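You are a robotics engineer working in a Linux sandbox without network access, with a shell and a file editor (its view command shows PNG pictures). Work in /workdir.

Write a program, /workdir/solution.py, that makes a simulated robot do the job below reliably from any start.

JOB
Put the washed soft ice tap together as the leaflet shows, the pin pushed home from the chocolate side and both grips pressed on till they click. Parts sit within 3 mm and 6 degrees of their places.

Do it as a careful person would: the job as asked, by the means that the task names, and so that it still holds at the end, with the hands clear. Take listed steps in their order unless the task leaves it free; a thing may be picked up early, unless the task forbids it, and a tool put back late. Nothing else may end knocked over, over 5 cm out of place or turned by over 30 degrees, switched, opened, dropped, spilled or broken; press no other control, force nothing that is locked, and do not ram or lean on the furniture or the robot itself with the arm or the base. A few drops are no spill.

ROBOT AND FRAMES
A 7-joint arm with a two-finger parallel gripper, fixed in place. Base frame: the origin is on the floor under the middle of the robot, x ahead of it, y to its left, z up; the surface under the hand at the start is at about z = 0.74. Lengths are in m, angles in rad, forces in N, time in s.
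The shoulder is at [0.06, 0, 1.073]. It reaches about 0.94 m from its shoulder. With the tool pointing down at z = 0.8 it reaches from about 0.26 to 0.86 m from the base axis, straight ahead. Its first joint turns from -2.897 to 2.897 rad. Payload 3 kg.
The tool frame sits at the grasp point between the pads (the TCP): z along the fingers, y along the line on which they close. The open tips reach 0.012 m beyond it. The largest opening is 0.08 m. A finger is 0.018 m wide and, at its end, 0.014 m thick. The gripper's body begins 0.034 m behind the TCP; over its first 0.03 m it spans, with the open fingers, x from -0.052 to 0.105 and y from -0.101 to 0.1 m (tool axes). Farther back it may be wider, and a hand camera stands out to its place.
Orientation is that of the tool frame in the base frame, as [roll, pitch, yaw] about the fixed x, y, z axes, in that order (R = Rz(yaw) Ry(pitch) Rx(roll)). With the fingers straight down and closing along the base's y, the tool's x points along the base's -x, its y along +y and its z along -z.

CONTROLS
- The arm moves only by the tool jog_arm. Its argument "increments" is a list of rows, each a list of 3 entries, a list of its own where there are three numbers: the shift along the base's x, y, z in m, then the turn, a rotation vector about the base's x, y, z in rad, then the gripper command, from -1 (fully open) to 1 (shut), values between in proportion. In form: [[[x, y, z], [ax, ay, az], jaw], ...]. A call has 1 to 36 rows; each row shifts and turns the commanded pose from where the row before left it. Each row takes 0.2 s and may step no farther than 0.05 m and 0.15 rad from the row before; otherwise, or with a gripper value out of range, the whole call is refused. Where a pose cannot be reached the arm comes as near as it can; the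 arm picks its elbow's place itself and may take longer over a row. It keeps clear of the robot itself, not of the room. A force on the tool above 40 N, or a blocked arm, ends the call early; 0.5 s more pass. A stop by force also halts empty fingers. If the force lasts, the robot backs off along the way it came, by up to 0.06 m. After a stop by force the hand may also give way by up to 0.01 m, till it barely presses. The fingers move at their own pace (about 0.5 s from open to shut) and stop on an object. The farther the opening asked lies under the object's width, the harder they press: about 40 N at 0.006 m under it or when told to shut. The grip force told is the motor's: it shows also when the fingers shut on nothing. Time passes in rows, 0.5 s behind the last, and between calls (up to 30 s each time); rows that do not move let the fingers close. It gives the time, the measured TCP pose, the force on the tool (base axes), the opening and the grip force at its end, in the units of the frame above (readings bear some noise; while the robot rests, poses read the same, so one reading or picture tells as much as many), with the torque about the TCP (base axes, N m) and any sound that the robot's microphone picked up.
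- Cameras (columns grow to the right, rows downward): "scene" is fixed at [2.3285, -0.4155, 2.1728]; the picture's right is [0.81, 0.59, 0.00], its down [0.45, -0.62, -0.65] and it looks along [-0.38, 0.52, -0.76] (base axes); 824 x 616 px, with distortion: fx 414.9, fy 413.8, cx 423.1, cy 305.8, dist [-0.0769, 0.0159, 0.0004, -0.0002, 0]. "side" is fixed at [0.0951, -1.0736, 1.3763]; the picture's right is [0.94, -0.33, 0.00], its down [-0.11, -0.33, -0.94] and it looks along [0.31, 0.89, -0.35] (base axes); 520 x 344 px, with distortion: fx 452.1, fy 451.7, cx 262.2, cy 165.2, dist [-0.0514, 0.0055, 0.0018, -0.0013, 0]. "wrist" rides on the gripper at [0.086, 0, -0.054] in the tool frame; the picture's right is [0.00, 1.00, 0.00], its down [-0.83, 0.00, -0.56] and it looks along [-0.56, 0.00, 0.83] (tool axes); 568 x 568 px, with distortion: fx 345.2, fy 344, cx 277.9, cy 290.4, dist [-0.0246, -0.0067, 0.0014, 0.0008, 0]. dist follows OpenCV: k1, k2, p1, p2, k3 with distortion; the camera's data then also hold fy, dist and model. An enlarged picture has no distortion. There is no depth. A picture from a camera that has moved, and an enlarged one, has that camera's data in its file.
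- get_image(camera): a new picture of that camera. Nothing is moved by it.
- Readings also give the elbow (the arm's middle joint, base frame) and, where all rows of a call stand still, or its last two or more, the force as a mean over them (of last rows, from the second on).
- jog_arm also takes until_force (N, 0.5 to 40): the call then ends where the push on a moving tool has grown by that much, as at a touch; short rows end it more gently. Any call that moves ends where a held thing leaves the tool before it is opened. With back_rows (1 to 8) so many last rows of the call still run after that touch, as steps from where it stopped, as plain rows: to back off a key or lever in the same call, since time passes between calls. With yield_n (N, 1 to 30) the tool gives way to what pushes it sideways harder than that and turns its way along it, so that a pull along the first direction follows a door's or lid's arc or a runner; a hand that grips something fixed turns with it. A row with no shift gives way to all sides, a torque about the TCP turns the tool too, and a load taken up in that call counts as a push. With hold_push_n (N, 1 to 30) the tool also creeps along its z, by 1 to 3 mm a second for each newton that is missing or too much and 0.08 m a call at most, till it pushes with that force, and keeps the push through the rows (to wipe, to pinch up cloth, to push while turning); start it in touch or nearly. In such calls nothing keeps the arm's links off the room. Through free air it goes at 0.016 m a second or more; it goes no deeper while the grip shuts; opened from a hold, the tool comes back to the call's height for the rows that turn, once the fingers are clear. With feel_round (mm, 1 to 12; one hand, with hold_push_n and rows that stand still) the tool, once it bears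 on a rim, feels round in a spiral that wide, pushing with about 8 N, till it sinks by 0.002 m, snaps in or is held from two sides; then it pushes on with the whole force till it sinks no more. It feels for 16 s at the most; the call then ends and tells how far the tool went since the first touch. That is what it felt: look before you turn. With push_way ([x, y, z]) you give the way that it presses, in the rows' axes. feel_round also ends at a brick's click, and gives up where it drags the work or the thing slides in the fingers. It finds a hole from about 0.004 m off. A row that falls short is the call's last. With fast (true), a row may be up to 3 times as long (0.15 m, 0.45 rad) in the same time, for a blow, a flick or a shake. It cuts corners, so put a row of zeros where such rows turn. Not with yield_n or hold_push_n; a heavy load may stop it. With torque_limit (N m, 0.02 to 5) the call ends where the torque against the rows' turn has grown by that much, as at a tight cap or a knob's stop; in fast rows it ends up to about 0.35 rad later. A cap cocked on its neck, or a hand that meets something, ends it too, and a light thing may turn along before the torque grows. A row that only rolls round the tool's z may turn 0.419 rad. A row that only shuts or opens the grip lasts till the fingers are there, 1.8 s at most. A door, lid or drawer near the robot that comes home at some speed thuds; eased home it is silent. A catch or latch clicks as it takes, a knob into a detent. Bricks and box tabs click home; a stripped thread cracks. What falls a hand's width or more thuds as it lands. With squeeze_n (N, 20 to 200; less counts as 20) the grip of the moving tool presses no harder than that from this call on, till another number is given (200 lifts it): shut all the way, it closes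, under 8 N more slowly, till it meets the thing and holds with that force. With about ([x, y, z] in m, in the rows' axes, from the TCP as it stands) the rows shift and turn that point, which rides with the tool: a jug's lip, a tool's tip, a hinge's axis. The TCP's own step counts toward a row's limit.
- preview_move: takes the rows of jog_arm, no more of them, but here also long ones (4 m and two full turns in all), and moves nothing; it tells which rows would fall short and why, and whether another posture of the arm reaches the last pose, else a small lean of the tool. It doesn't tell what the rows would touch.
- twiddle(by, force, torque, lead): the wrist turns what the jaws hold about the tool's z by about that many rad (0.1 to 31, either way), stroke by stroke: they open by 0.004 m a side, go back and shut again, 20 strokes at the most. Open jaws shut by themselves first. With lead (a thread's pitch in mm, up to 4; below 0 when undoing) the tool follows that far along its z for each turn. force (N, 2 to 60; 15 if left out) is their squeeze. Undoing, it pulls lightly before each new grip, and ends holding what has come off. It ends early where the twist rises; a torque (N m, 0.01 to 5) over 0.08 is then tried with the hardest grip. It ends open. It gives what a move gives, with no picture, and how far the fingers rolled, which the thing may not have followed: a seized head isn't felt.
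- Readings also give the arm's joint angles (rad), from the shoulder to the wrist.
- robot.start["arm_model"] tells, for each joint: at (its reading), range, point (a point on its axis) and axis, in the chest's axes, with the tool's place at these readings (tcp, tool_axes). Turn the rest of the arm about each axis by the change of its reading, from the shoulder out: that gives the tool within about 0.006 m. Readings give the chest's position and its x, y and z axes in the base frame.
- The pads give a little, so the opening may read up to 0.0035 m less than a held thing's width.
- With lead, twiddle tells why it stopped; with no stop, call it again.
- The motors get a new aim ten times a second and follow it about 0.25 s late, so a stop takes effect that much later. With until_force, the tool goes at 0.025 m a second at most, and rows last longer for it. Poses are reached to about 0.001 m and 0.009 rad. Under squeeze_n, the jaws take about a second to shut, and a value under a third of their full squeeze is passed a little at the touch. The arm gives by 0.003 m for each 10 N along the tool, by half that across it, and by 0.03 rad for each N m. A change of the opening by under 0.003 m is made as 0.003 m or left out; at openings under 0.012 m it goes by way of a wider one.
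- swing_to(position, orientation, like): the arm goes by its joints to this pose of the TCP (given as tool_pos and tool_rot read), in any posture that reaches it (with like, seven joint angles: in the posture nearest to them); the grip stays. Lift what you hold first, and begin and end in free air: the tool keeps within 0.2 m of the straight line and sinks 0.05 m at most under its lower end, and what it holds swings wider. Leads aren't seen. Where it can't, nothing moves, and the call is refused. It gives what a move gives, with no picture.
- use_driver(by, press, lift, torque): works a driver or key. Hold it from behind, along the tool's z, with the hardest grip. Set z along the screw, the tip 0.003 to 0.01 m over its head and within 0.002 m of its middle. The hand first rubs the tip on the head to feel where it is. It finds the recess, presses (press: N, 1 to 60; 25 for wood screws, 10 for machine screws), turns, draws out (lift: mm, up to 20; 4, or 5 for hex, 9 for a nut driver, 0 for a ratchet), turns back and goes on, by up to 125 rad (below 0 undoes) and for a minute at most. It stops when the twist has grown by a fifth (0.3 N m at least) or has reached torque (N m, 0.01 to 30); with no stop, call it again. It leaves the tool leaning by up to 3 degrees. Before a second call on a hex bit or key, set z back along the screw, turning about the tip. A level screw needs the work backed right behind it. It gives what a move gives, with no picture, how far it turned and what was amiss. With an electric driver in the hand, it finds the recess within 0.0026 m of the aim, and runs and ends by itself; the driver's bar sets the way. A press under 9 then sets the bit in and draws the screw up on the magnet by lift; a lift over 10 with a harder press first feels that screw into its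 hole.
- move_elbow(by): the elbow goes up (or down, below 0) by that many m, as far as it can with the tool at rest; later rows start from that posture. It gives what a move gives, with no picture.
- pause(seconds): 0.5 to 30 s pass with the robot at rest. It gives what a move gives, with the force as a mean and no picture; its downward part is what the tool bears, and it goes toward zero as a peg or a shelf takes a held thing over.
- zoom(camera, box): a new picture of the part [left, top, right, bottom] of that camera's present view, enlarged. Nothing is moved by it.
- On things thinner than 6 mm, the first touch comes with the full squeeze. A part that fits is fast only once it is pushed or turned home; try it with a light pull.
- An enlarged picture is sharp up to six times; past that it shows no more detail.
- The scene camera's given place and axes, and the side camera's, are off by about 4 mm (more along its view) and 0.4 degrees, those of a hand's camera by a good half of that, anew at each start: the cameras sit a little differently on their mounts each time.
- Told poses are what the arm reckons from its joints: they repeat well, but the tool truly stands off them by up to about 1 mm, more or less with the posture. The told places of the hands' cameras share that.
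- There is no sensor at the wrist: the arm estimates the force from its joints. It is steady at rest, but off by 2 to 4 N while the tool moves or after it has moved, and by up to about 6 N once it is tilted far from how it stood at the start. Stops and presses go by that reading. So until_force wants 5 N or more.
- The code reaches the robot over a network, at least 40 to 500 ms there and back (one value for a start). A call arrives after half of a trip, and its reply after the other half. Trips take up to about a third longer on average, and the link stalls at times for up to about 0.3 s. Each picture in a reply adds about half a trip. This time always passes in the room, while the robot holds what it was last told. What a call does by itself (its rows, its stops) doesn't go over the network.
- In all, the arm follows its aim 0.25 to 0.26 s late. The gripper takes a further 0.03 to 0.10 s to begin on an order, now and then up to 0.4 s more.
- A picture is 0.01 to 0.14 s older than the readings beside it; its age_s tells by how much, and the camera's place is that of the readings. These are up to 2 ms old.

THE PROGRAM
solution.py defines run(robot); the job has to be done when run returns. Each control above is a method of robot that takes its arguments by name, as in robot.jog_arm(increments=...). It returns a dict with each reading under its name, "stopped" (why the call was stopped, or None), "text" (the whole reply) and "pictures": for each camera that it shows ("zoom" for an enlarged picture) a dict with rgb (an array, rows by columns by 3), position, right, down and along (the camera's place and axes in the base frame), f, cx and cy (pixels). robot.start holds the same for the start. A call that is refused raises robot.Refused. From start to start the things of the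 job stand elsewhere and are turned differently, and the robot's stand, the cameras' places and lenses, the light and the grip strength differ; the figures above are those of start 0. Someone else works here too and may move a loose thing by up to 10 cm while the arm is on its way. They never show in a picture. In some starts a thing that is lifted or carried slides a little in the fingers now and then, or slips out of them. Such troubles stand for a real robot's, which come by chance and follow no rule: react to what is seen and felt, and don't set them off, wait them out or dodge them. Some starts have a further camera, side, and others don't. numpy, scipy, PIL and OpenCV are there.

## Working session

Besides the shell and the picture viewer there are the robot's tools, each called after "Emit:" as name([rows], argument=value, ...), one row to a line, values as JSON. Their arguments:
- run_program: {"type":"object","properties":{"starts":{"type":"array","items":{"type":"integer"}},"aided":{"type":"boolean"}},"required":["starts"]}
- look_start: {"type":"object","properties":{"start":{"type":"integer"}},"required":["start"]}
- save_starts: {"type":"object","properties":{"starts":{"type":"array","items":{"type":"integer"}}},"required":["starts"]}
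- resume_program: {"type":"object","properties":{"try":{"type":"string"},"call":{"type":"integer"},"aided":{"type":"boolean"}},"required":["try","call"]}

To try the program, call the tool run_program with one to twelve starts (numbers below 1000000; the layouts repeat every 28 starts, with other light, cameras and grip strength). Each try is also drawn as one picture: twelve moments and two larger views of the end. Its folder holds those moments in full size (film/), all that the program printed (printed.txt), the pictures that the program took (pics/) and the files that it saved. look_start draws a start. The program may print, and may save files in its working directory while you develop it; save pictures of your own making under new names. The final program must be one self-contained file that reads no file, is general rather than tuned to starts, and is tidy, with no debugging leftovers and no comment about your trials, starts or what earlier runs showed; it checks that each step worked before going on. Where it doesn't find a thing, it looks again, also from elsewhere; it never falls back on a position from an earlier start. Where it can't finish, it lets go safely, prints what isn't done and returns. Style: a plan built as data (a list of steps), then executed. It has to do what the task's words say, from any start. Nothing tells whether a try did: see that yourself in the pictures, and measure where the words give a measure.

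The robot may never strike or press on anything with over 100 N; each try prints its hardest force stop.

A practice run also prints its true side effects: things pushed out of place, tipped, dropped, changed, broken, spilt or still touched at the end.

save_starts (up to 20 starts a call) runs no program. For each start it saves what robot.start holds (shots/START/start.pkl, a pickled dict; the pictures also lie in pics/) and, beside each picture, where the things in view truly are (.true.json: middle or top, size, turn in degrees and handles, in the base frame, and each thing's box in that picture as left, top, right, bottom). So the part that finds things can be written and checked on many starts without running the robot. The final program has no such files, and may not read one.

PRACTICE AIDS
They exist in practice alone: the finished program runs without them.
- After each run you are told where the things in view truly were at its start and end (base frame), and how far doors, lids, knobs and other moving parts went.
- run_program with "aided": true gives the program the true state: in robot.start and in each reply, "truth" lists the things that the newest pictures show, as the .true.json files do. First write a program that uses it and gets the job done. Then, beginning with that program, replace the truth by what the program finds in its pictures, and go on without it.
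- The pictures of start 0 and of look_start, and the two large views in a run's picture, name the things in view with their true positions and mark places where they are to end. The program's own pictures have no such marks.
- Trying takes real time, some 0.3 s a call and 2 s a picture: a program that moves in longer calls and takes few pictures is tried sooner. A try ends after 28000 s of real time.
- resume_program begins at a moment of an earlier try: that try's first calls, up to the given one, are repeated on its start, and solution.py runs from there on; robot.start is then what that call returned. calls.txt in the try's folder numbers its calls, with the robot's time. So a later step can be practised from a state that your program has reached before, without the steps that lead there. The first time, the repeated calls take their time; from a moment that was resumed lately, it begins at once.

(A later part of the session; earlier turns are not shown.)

```bash
cd /workdir && wc -l src/*.py && grep -v "^   [0-9]" runs/025_start71/log.txt | head -60
```

```text
   180 src/a_geom.py
   159 src/b_model.py
   136 src/c_parts.py
   240 src/d_fit.py
    76 src/d_search.py
   167 src/d_spot.py
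   112 src/e_arm.py
   119 src/f_room.py
   328 src/g_scene.py
   157 src/h_grasp.py
    67 src/i_plan.py
   433 src/j_work.py
  2174 total
SURVEY cpu1
MEASURE_BLOCK cpu6
TROUBLE in measure_block: the tap block doesn't look as it should
RECOVER cpu10
SURVEY cpu10
MEASURE_BLOCK cpu16
   REFUSED swing_to it found no way there; nothing moved
TROUBLE in measure_block: the tap block doesn't look as it should
RECOVER cpu19
SURVEY cpu19
MEASURE_BLOCK cpu24
TROUBLE in measure_block: the tap block doesn't look as it should
RECOVER cpu26
SURVEY cpu26
MEASURE_BLOCK cpu31
   REFUSED swing_to it found no way there; nothing moved
TROUBLE in measure_block: the tap block doesn't look as it should
RECOVER cpu34
SURVEY cpu34
MEASURE_BLOCK cpu38
   REFUSED swing_to it found no way there; nothing moved
   REFUSED swing_to it found no way there; nothing moved
   REFUSED swing_to it found no way there; nothing moved
   REFUSED swing_to it found no way there; nothing moved
   REFUSED jog_arm row 1 steps farther than a row can; nothing moved
RECOVER cpu44
SURVEY cpu44
   REFUSED swing_to it found no way there; nothing moved
   REFUSED swing_to it found no way there; nothing moved
MEASURE_BLOCK cpu49
   REFUSED swing_to it found no way there; nothing moved
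   REFUSED swing_to it found no way there; nothing moved
   REFUSED swing_to it found no way there; nothing moved
   REFUSED swing_to it found no way there; nothing moved
   REFUSED jog_arm row 1 steps farther than a row can; nothing moved
RECOVER cpu53
   REFUSED swing_to it found no way there; nothing moved
   REFUSED jog_arm row 1 steps farther than a row can; nothing moved
Traceback (most recent call last):
  File "solution.py", line 1044, in swing
    self.read(self.robot.swing_to(position=target[:3, 3].tolist(), orientation=orientation.tolist(),
              ~~~~~~~~~~~~~~~~~~~^^^^^^^^^^^^^^^^^^^^^^^^^^^^^^^^^^^^^^^^^^^^^^^^^^^^^^^^^^^^^^^^^^^
  File "solution.py", line 2189, in call
    try: o = getattr(s.r, name)(**k)
             ~~~~~~~~~~~~~~~~~~^^^^^
Refused: it found no way there; nothing moved

During handling of the above exception, another exception occurred:

Traceback (most recent call last):
  File "solution.py", line 1793, in carry_out
    if self.advance(step):
       ~~~~~~~~~~~~^^^^^^
```

```bash
cd /workdir && cat src/e_arm.py src/f_room.py
```

```text
# ---------------------------------------------------------------- the robot's controls

WIDEST = 80 * MM


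class Trouble(Exception):
    """Something didn't go as planned; the step may be tried again."""


class Arm:
    """The arm, the jaws and the hand's camera, worked by poses."""

    def __init__(self, robot):
        self.robot, self.kinematics = robot, Kinematics(robot.start)
        self.read(robot.start)
        self.aim, self.asked = self.tool, self.width
        self.lens = View(robot.start["pictures"]["wrist"])
        self.pairs, self.heard = [], ""
        self.match_camera(self.lens.told)

    def read(self, reading):
        self.reading = reading
        self.tool = pose(Rotation.from_euler("xyz", reading["tool_rot"]).as_matrix(), reading["tool_pos"])

    def match_camera(self, told):
        """From all pictures so far: the camera's mount on the tool, and the standing bias of its told pose."""
        self.pairs.append((self.tool, told))
        first = inverse(self.pairs[0][0]) @ self.pairs[0][1]
        rows = [np.hstack([tool[:3, :3], np.eye(3)]) for tool, _ in self.pairs] + [0.25 * np.eye(6)[3:]]
        misfits = [difference(camera, tool @ first).reshape(2, 3).T for tool, camera in self.pairs] + [np.zeros((3, 2))]
        solution = np.linalg.lstsq(np.vstack(rows), np.vstack(misfits), rcond=None)[0]
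        self.mount, self.bias = nudge(first, solution[:3].T.ravel()), solution[3:].T.ravel()
        self.tool = nudge(told, -self.bias) @ inverse(self.mount)

    @property
    def joints(self):
        return np.array(self.reading["joint angles"])

    @property
    def width(self):
        return self.reading["grip_width"]

    @property
    def empty(self):
        """Whether the jaws have shut on nothing."""
        return self.width < 2.5 * MM

    def rows(self, steps, **options):
        """Send steps to the arm, which takes them to a tenth of a millimetre; their sum is kept."""
        jaw = float(np.clip(1 - 2 * self.asked / WIDEST, -1, 1))
        steps = np.diff(np.cumsum(steps, 0).round(4), axis=0, prepend=0).round(4)
        increments = [[step[:3].tolist(), step[3:].tolist(), jaw] for step in steps]
        self.read(self.robot.jog_arm(increments=increments, **options))
        self.heard += self.reading.get("heard") or ""

    def jaws(self, opening):
        self.asked = min(opening, WIDEST)
        self.rows(np.zeros((1, 6)))

    def jog(self, target, pace=12 * MM, **options):
        """Go straight to the target at so many m a row; tell whether nothing stopped the move."""
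        whole = difference(target, self.aim)
        count = int(max(np.linalg.norm(whole[:3]) / pace, np.linalg.norm(whole[3:]) / 0.1) + 0.999)
        for done in range(0, count, 36):
            self.rows([whole / count] * min(count - done, 36), **options)
            if self.reading["stopped"]:
                self.settle(whole)
                return False
        self.aim = target
        return True

    def settle(self, step):
        """Take over the commanded pose that a stop has left."""
        if "row's line" in self.reading["stopped"]:
            share = (self.tool[:3, 3] - self.aim[:3, 3]) @ step[:3] / max(step[:3] @ step[:3], 1e-12)
            self.aim = nudge(self.aim, share * step)
        else:
            self.aim = self.tool

    def swing(self, target, joints):
        """Go to a pose by the joints; where the arm finds no way of its own, lead it along that path by rows."""
        orientation = Rotation.from_matrix(target[:3, :3]).as_euler("xyz")
        try:
            self.read(self.robot.swing_to(position=target[:3, 3].tolist(), orientation=orientation.tolist(),
                                          like=joints.tolist()))
        except self.robot.Refused:
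            count = min(int(np.abs(joints - self.joints).sum() / 0.08) + 2, 36 * 3)
            tools = [self.aim, *self.kinematics.forward(np.linspace(self.joints, joints, count)[1:-1])[0], target]
            steps = [difference(after, before) for before, after in zip(tools, tools[1:])]
            for done in range(0, len(steps), 36):
                self.rows(steps[done:done + 36], until_force=15)
                if self.reading["stopped"]:
                    break
        self.aim = self.tool if self.reading["stopped"] else target
        if self.reading["stopped"]:
            raise Trouble(f"a move ended early: {self.reading['stopped']}")

    def picture(self, around=None):
        """The hand camera's picture; if points are given, enlarged to a square that holds them."""
        if around is None:
            picture = self.robot.get_image(camera="wrist")["pictures"]["wrist"]
        else:
            self.lens.pose = self.tool @ self.mount
            pixels, size = self.lens.project(around), self.lens.size.min()
            side = int(np.clip(np.ptp(pixels, axis=0).max(), size / 6, size))
            corner = ((pixels.min(0) + pixels.max(0) - side) / 2).clip(0, self.lens.size - side).astype(int)
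            box = [*corner.tolist(), *(corner + side).tolist()]
            picture = self.robot.zoom(camera="wrist", box=box)["pictures"]["zoom"]
        self.match_camera(frame(picture["along"], picture["down"], picture["position"]))
        return picture


# ---------------------------------------------------------------- keeping clear of things

FINGER = [Solid(piece, PLAIN) for piece in finger_pieces(1, 0)]
PALM = [Solid(piece, PLAIN) for piece in (
    [(x * half, y * 102, z) for z, half in ((-34, 19), (-60, 25), (-100, 33)) for x in (-1, 1) for y in (-1, 1)],
    box((-53, 0), (-17, 17), (-80, -44)),
    box((0, 111), (-17, 17), (-110, -45)),
    lathe([(55, -100), (90, -125), (90, -175)], 10))]
SIGHT = 40 * MM


def hand_corners(opening):
    finger = np.vstack([solid.corners for solid in FINGER]) + Y * opening / 2
    return np.vstack([finger, finger * (1, -1, 1), *(solid.corners for solid in PALM)])


def hand_distance(points, opening, fingers=True):
    """How near the nearest of these points, given in the tool's frame, comes to the hand."""
    if not len(points):
        return SIGHT
    folded = np.column_stack([points[:, 0], np.abs(points[:, 1]) - opening / 2, points[:, 2]])
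    return min([solid.distance(points).min() for solid in PALM]
               + [solid.distance(folded).min() for solid in FINGER if fingers])


def in_box(columns, corners, border):
    """Which points, given as columns, lie in the box round the corners or so near to it."""
    return np.all((columns > corners.min(0)[:, None] - border) & (columns < corners.max(0)[:, None] + border), 0)


class Obstacles:
    """The table and some things on it, for telling how far the robot would keep from them, up to SIGHT."""

    def __init__(self, table, things):
        self.table, self.things = table, list(things)
        self.cloud = np.vstack([np.zeros((1, 3)), *(apply(at, shape.cloud) for shape, at in self.things)])
        self.tree = cKDTree(self.cloud)

    def point_gaps(self, points):
        gaps = np.minimum(points[:, 2] - self.table, SIGHT)
        for shape, at in self.things:
            local = at[:3, :3].T @ (points - at[:3, 3]).T
            near = in_box(local, shape.corners, SIGHT) & (gaps > 0)
            if near.any():
                gaps[near] = np.minimum(gaps[near], shape.distance(local[:, near].T))
        return gaps

    def hand_gaps(self, tools, opening, load=None):
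        """For each tool pose the gap round the hand and round its load, a cloud in the tool's frame."""
        corners = hand_corners(opening)
        points = apply_each(tools, corners if load is None else np.vstack([corners, load]))
        gaps = self.point_gaps(points.reshape(-1, 3)).reshape(len(tools), -1).min(1)
        cloud = self.cloud.T[:, in_box(self.cloud.T, points.reshape(-1, 3), SIGHT)]
        for k in np.flatnonzero(gaps > 0):
            local = tools[k, :3, :3].T @ (cloud - tools[k, :3, 3:])
            gaps[k] = min(gaps[k], hand_distance(local[:, in_box(local, corners, SIGHT / 2)].T, opening))
        return gaps

    def link_gaps(self, points, axes):
        """For each posture, given by its joints' places and axes, the gap round the forearm and the wrist."""
        elbow, wrist, flange, side = points[:, 3], points[:, 5], points[:, 6], 70 * MM * axes[:, 5]
        over_flange = flange + axes[:, 6] * np.sum((wrist - flange) * axes[:, 6], 1, keepdims=True)
        balls = np.stack([elbow, (2 * elbow + wrist) / 3, (elbow + 2 * wrist) / 3 + side, wrist + side, wrist,
                          over_flange, flange], 1)
        gaps = np.minimum(self.tree.query(balls, distance_upper_bound=0.15)[0], balls[..., 2] - self.table)
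        return np.minimum((gaps - np.array([100, 95, 72, 70, 70, 78, 80]) * MM).min(1), SIGHT)


def find_route(kinematics, obstacles, joints, goal, goal_joints, opening, load=None):
    """Poses and postures to swing through, clear of everything and no higher than need be, or None."""
    def gaps(postures):
        tools, points, axes = kinematics.forward(postures)
        return tools, np.minimum(obstacles.hand_gaps(tools, opening, load), obstacles.link_gaps(points, axes))

    def passable(first, last):
        count = int(np.abs(last - first) @ (0.8, 0.8, 0.6, 0.6, 0.3, 0.35, 0.15) / (12 * MM)) + 3
        share = np.linspace(0, 1, count)
        tools, room = gaps(first + share[:, None] * (last - first))
        places = tools[:, :3, 3]
        travelled = np.linalg.norm(np.diff(apply_each(tools, hand_corners(opening)), axis=0), axis=2).max(1)
        travelled = np.r_[0, np.cumsum(travelled)]
        needed = np.minimum(0.7 * room[0] + 0.07 * travelled, 0.7 * room[-1] + 0.07 * (travelled[-1] - travelled)) - MM
        stray = np.linalg.norm(places - places[0] - share[:, None] * (places[-1] - places[0]), axis=1).max()
        sag = min(places[0, 2], places[-1, 2]) - places[:, 2].min()
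        return np.all(room >= np.minimum(needed, 18 * MM)) and stray < 0.15 and sag < 0.035

    def raised(tool, posture):
        inward = unit((kinematics.shoulder - tool[:3, 3]) * (1, 1, 0))
        return [(shift(up * Z + back * inward) @ tool, posture)
                for up, back in ((0.04, 0), (0.09, 0), (0.08, 0.06), (0.16, 0.04), (0.16, 0.16), (0.26, 0.2))]

    start = kinematics.forward(joints)[0][0]
    if passable(joints, goal_joints):
        return [(goal, goal_joints)]
    stops = raised(start, joints) + raised(goal, goal_joints)
    for share, up, reach in itertools.product((0.5, 0.25, 0.75), (0.17, 0.26, 0.38), (0.56, 0.45)):
        posture = joints + share * (goal_joints - joints)
        tool = kinematics.forward(posture)[0][0]
        place = kinematics.shoulder * (1, 1, 0) + reach * heading(posture[0]) + (obstacles.table + up) * Z
        stops.append((pose(tool[:3, :3], place), posture))
    postures, reached = kinematics.solve(*zip(*stops), settle=0.3)
    usable = reached & (kinematics.margin(postures) > 0.05) & (gaps(postures)[1] > 10 * MM)
    nodes = [(start, joints), *((stop[0], posture) for stop, posture, ok in zip(stops, postures, usable) if ok),
             (goal, goal_joints)]
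    queue, visited = [(0.0, [0])], set()
    while queue:
        queue.sort()
        cost, path = queue.pop(0)
        here = path[-1]
        if here in visited or (here and not passable(nodes[path[-2]][1], nodes[here][1])):
            continue
        if here == len(nodes) - 1:
            return [nodes[k] for k in path[1:]]
        visited.add(here)
        queue += [(cost + 0.05 + np.linalg.norm(node[0][:3, 3] - nodes[here][0][:3, 3]), [*path, k])
                  for k, node in enumerate(nodes) if k not in visited]
    return None
```

```bash
cd /workdir && cat src/g_scene.py
```

```text
# ---------------------------------------------------------------- what stands where


def placed(things):
    return [(thing.kind.shape, thing.at) for thing in things]


def find_standing(views, kind, level, known):
    """The pose of a big thing that stands on the table, and how well its edges agree."""
    shape, maps = kind.shape, [evidence(view, known) for view in views]
    places = [place for view, colours in zip(views, maps)
              for place, area, _ in blobs(view, colours[kind.colour], level + shape.middle[2] / 2, 12 * MM)[:3]
              if area > 0.12 * shape.mean_outline and np.linalg.norm(place[:2]) < 1.15]
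    steps = 0.35 * shape.radius * np.array([-1, 0, 1])
    seeds = [shift((place[0] + x, place[1] + y, level)) @ spin(Z, yaw)
             for place, x, y, yaw in itertools.product(places, steps, steps, range(0, 360, 20))]
    if kind is LEAFLET:
        seeds = [seed for seed in seeds if angle(seed[:3, 1], seed[:3, 3] * (1, 1, 0)) < 1.0]
    if not seeds:
        return None, 0.0
    poses, scores = colour_search(views, maps, shape, seeds, 4)
    poses = poses[scores > max(0.6 * scores[0], 0.08)]
    if kind.colour == BLUE and len(poses):
        poses = np.array([at @ spin(Z, yaw) for at in poses for yaw in range(0, 360, 90)])
        poses = poses[distinct(shape, poses, -np.arange(len(poses), dtype=float), 8)]
    return best_fit(views, shape, poses, (12, 9, 6, 4, 2.5), ON_THE_TABLE, blockers=known)


@dataclass(eq=False)
class Hold:
    """A part between the fingers: its pose in the tool's frame, the opening that it gave, and whether it sits true."""
    kind: Kind
    at: np.ndarray
    width: float
    sure: bool


class Scene:
    """What is known of the things on the table, and the moves that go by it."""

    def __init__(self, arm):
        self.arm, self.kinematics = arm, arm.kinematics
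        self.things, self.seated, self.overview, self.free_places = [], {}, [], []
        self.table, self.correction = 0.74, np.eye(4)
        self.held, self.wary, self.rounds = None, True, 0
        pixels = np.mgrid[0:arm.lens.size[0]:4, 0:arm.lens.size[1]:4].reshape(2, -1).T
        under = np.linalg.norm((arm.lens.on_level(pixels, self.table) - arm.tool[:3, 3])[:, :2], axis=1) < 0.13
        self.tint = [np.median(hue[pixels[under, 1], pixels[under, 0]]) for hue in arm.lens.hues[:2]]

    def the(self, kind):
        return next((thing for thing in self.things if thing.kind is kind), None)

    def others(self, *things):
        return placed(thing for thing in self.things if thing not in things)

    def loose(self, kind):
        return [thing for thing in self.things if thing.kind is kind and thing not in self.seated.values()]

    def missing(self):
        kinds = list(PARTS)
        for thing in [*self.things, self.held]:
            if thing and thing.kind in kinds:
                kinds.remove(thing.kind)
        return kinds

    def note(self, kind, at):
        """Note where a big thing stands; what is seated in the block goes with it."""
        thing = self.the(kind)
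        if thing is None:
            self.things.append(Thing(kind, at))
            return
        if kind is BLOCK:
            for part in self.seated.values():
                part.at = at @ inverse(thing.at) @ part.at
        thing.at = at

    def note_seated(self, step, at):
        self.seated[step] = Thing(step.kind, at)
        self.things.append(self.seated[step])

    def forget(self, thing):
        self.things.remove(thing)
        self.seated = {step: part for step, part in self.seated.items() if part is not thing}

    def forget_loose(self):
        self.things = [thing for thing in self.things if thing.kind in FIXTURES or thing in self.seated.values()]

    def obstacles(self, *but):
        """While a part's place is in doubt, the whole table counts as high as the tallest part."""
        return Obstacles(self.table + (0.08 if self.wary else 0), self.others(*but))

    @property
    def load(self):
        return None if self.held is None else apply(self.held.at, self.held.kind.shape.cloud[::6])

    def route(self, goal, joints):
        return find_route(self.kinematics, self.obstacles(), self.arm.joints, goal, joints, self.arm.width, self.load)

    def follow(self, route):
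        for tool, posture in route:
            self.arm.swing(tool, posture)

    def travel(self, goal, joints):
        """Swing to a pose on a route that is clear of everything known."""
        route = self.route(goal, joints)
        if route is None:
            raise Trouble("no clear way for the arm")
        self.follow(route)

    def view(self, middle=None, radius=0.0, of_load=False):
        """A picture from where the hand is, enlarged round a place if one is given."""
        rim = None if middle is None else middle + radius * np.vstack([np.eye(3), -np.eye(3)]) @ self.camera[:3, :3].T
        view = View(self.arm.picture(rim), self.tint)
        self.align([view])
        view.blockers = [(fingers_shape(round(self.arm.width, 3)), self.arm.tool)]
        if self.held and not of_load:
            view.blockers.append((self.held.kind.shape, self.arm.tool @ self.held.at))
        return view

    def align(self, views):
        """Give the views the camera's true pose, as well as it is known."""
        for view in views:
            view.pose = nudge(view.told, -self.arm.bias) @ self.correction

    @property
    def camera(self):
        return self.arm.tool @ self.arm.mount

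    def aimed_at(self, target, distance, bearing, tilt):
        """The tool pose whose camera looks at the target along this bearing, so far off the vertical."""
        along = heading(bearing) * np.sin(tilt) - Z * np.cos(tilt)
        down = heading(bearing) * np.cos(tilt) + Z * np.sin(tilt)
        return frame(along, down, target - distance * along) @ inverse(self.arm.mount)

    def look(self, target, radius, distance, earlier=(), along=None, subject=()):
        """Take a picture of a place from a free line of sight that differs from earlier ones, or lies along a way."""
        choices = list(itertools.product((1, 1.3), np.radians(np.arange(0, 360, 22.5)), np.radians((15, 30, 42, 54))))
        tools = np.array([self.aimed_at(target, far * distance, bearing, tilt) for far, bearing, tilt in choices])
        eyes = (tools @ self.arm.mount)[:, :3, 3]
        postures, margins = self.kinematics.postures(tools)
        merits = 2 * np.minimum(margins, 0.3) - 0.12 * np.abs(postures - self.arm.joints).sum(1)
        merits -= [2 * (far - 1) + abs(tilt - 0.6) for far, _, tilt in choices]
        if earlier:
            merits += 3 * np.min([np.minimum(angle(eyes - target, view.eye - target), 1.0) for view in earlier], 0)
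        if along is not None:
            merits -= 3 * angle(target - eyes, along)
        obstacles, others = self.obstacles(), self.others(*subject)
        usable = (margins > 0.08) & (tools[:, 2, 3] > self.table + 0.08)
        usable &= obstacles.hand_gaps(tools, self.arm.width, self.load) > 20 * MM
        usable &= obstacles.link_gaps(*self.kinematics.forward(postures)[1:]) > 15 * MM
        probes = target + 0.3 * radius * np.vstack([X, -X, Y, -Y, Z / 2, 0 * Z])
        for k in np.flatnonzero(usable):
            merits[k] -= sum(4 * shape.hides(at, eyes[k], probes).mean() for shape, at in others
                             if np.linalg.norm(at[:3, 3] - target) < shape.radius + distance)
        for k in sorted(np.flatnonzero(usable), key=lambda k: -merits[k])[:3]:
            with suppress(Trouble):
                self.travel(tools[k], postures[k])
                return self.view(target, radius)
        raise Trouble("no place to look from")

    def look_over(self, bearing):
        """A picture of the whole table at this bearing, from high up."""
        for reach, tilt in ((0.65, 17), (0.6, 20), (0.55, 25)):
            target = self.kinematics.shoulder * (1, 1, 0) + reach * heading(bearing) + self.table * Z
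            tool = self.aimed_at(target, 0.48, bearing, np.radians(tilt))
            postures, margins = self.kinematics.postures([tool])
            if margins[0] > 0.05:
                with suppress(Trouble):
                    self.travel(tool, postures[0])
                    self.overview.append(self.view())
                    return

    def bearing(self, place):
        way = np.asarray(place) - self.kinematics.shoulder
        return np.arctan2(way[..., 1], way[..., 0])

    def first_bearing(self):
        """Where the blue boards show in the first pictures; failing that, where the hand is."""
        places = []
        for picture in self.arm.robot.start["pictures"].values():
            view = View(picture)
            places += [place for place, area, _ in blobs(view, view.colours[BLUE] - 0.5, self.table, 20 * MM)
                       if 0.004 < area < 0.04 and 0.4 < np.linalg.norm(place[:2]) < 0.95]
        bearings = self.bearing(places or [self.arm.tool[:3, 3]])
        return (bearings.min() + bearings.max()) / 2

    def find_fixture(self, *kinds):
        """Place, by the overview, that one of these big things whose edges agree best."""
        known = placed(thing for thing in self.things if thing.kind in FIXTURES and thing.kind not in kinds)
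        found = [(*find_standing(self.overview, kind, self.table, known), kind) for kind in kinds]
        at, quality, kind = max(found, key=lambda result: result[1])
        if quality > 0.2:
            self.things = [thing for thing in self.things if thing.kind is kind or thing.kind not in kinds]
            self.note(kind, at)
        return kind

    def find_fixtures(self, block=True):
        self.find_fixture(LEAFLET)
        if block:
            self.find_fixture(BLOCK)
            self.find_fixture(LEAFLET)
        self.find_fixture(VALVE_BOARD if self.find_fixture(LEVER_BOARD, VALVE_BOARD) is LEVER_BOARD else LEVER_BOARD)

    def survey(self):
        """Look the table over till the block is found, and then to both sides of it."""
        first = self.bearing(self.the(BLOCK).middle) if self.the(BLOCK) else self.first_bearing()
        self.overview, self.wary = [], True
        if not self.held:
            self.arm.jaws(14 * MM)
        for offset in (0, 0.45, -0.45, 0.9, -0.9, 1.35, -1.35):
            self.look_over(first + offset)
            self.find_fixtures()
            if self.the(BLOCK):
                break
        else:
            raise Trouble("the tap block is nowhere to be seen")
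        middle = self.bearing(self.the(BLOCK).middle)
        for bearing in middle + np.array([0, 0.42, -0.42]):
            if np.abs(self.bearing([view.eye for view in self.overview]) - bearing).min() > 0.2:
                self.look_over(bearing)
        self.find_fixtures()

    def measure_block(self):
        """Look at the block from all round, which also shows how the camera truly sits on the hand."""
        block, views = self.the(BLOCK), []
        for _ in range(5):
            views.append(self.look(apply(block.at, (0, 0, 0.085)), 0.085, 0.24, views, subject=[block]))
            views[-1].blockers += placed(self.seated.values())
        self.correction = np.eye(4)
        self.align(views)
        result = calibrate(views, BLOCK.shape, block.at)
        if result is None:
            raise Trouble("the tap block doesn't look as it should")
        self.note(BLOCK, result[0])
        self.correction = result[1]
        self.table = block.at[2, 3]
        self.align(self.overview)
        self.find_fixtures(block=False)

    def check_block(self, view):
        """Correct the block's pose by a picture, if that shows enough of it."""
        block = self.the(BLOCK)
        points = BLOCK.shape.lines(block.at, view.eye, [*view.blockers, *self.others(block)])[0]
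        if np.sum(view.contains(view.project(points), 10)) < 100:
            return
        at, quality = best_fit([view], BLOCK.shape, [block.at], (4, 3, 2, 1.2, 0.7, 0.4),
                               spring((2, 2, 0.4), (0.1, 0.1, 1)), blockers=self.others(block))
        if quality < 0.5:
            raise Trouble("the tap block is no longer where it was")
        self.note(BLOCK, at)

    def examine(self, kind, place):
        """Look at a place from two sides; note and return the part if it is there."""
        views, place = [], np.r_[place[:2], self.table + 0.03]
        known = placed(thing for thing in self.things if thing.kind.colour != BLUE)
        for needed in (0.45, 0.58):
            views.append(self.look(place, kind.shape.radius + 0.03, 0.22, views))
            at, quality = recognise(views, kind, place, 22 * MM, self.table, known, False)
            if 0.3 < quality < 0.75:
                other, better = recognise(views, kind, place, 22 * MM, self.table, known, True)
                if better > quality + 0.1:
                    at, quality = other, better - 0.08
            kind = lever_flavour(views, at, known) if kind in LEVERS else kind
            if quality - 0.5 * max(0.5 - colour_share(views, kind.shape, at, known), 0) < needed:
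                return None
        part = Thing(kind, at)
        if kind not in self.missing() or self.taken(part.middle, apply(at, kind.shape.cloud)):
            return None
        self.things.append(part)
        return part

    def taken(self, middle, cloud):
        """Whether a part that is already known has its middle here, or some of these points well inside it."""
        return any(np.linalg.norm(thing.middle - middle) < 14 * MM
                   or thing.kind.shape.distance(apply(inverse(thing.at), cloud)).min() < -4 * MM
                   for thing in self.things if thing.kind in PARTS)

    def look_about(self):
        """A new overview from nearer by: pictures of the table all round the block, each time from elsewhere."""
        middle, self.overview = self.the(BLOCK).at[:3, 3], []
        self.rounds += 1
        radius = (0.14, 0.22, 0.32)[self.rounds % 3]
        for bearing in self.bearing(middle) + 0.4 * self.rounds + np.radians([0, 60, 120, 180, 240, 300]):
            with suppress(Trouble):
                self.overview.append(self.look(middle + radius * heading(bearing), 0.4, 0.38))

    def find_parts(self):
        """Search for all the parts whose places are not known."""
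        places = grid(self.the(BLOCK).at[:3, 3], 0.55, 4 * MM)
        reach = np.linalg.norm((places - self.kinematics.shoulder)[:, :2], axis=1)
        places = places[(reach > 0.25) & (reach < 0.97)]
        for attempt in range(3):
            if not self.missing():
                break
            if attempt:
                self.look_about()
            known = placed(thing for thing in self.things if thing.kind.colour != BLUE)
            for _, kind, place in suggestions(self.overview, self.missing(), places, known):
                if kind in self.missing() and not self.taken(place, [place]):
                    with suppress(Trouble):
                        self.examine(kind, place)
        self.wary = False

    def take_stock(self):
        """Find out where everything is."""
        self.survey()
        self.measure_block()
        self.free_places = self.find_free_places()
        self.find_parts()

    def find_free_places(self):
        """Places near the robot, rated by the bare table that the overview shows round them and toward its near edge."""
        places, foot = [], self.kinematics.shoulder * (1, 1, 0) + self.table * Z
        for reach, offset in itertools.product((0.41, 0.45, 0.49, 0.53), np.linspace(-0.8, 0.8, 11)):
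            outward, shares = heading(self.bearing(self.the(BLOCK).middle) + offset), [0]
            patch = grid(foot + (reach - 0.035) * outward, 0.1, 0.01)
            for view in self.overview:
                pixels = view.project(patch)
                shares.append(np.mean(sample(view.colours[WOOD], pixels[None])[0] * view.contains(pixels)))
            places.append((foot + reach * outward, 2.5 * max(shares) - 0.3 * abs(offset) - abs(reach - 0.47)))
        return places

    def free_place(self, *but):
        """The best place to set a part down."""
        tree = self.obstacles(*but).tree
        return max(self.free_places, key=lambda row: row[1] + 10 * min(tree.query(row[0])[0], 0.14))[0]
```

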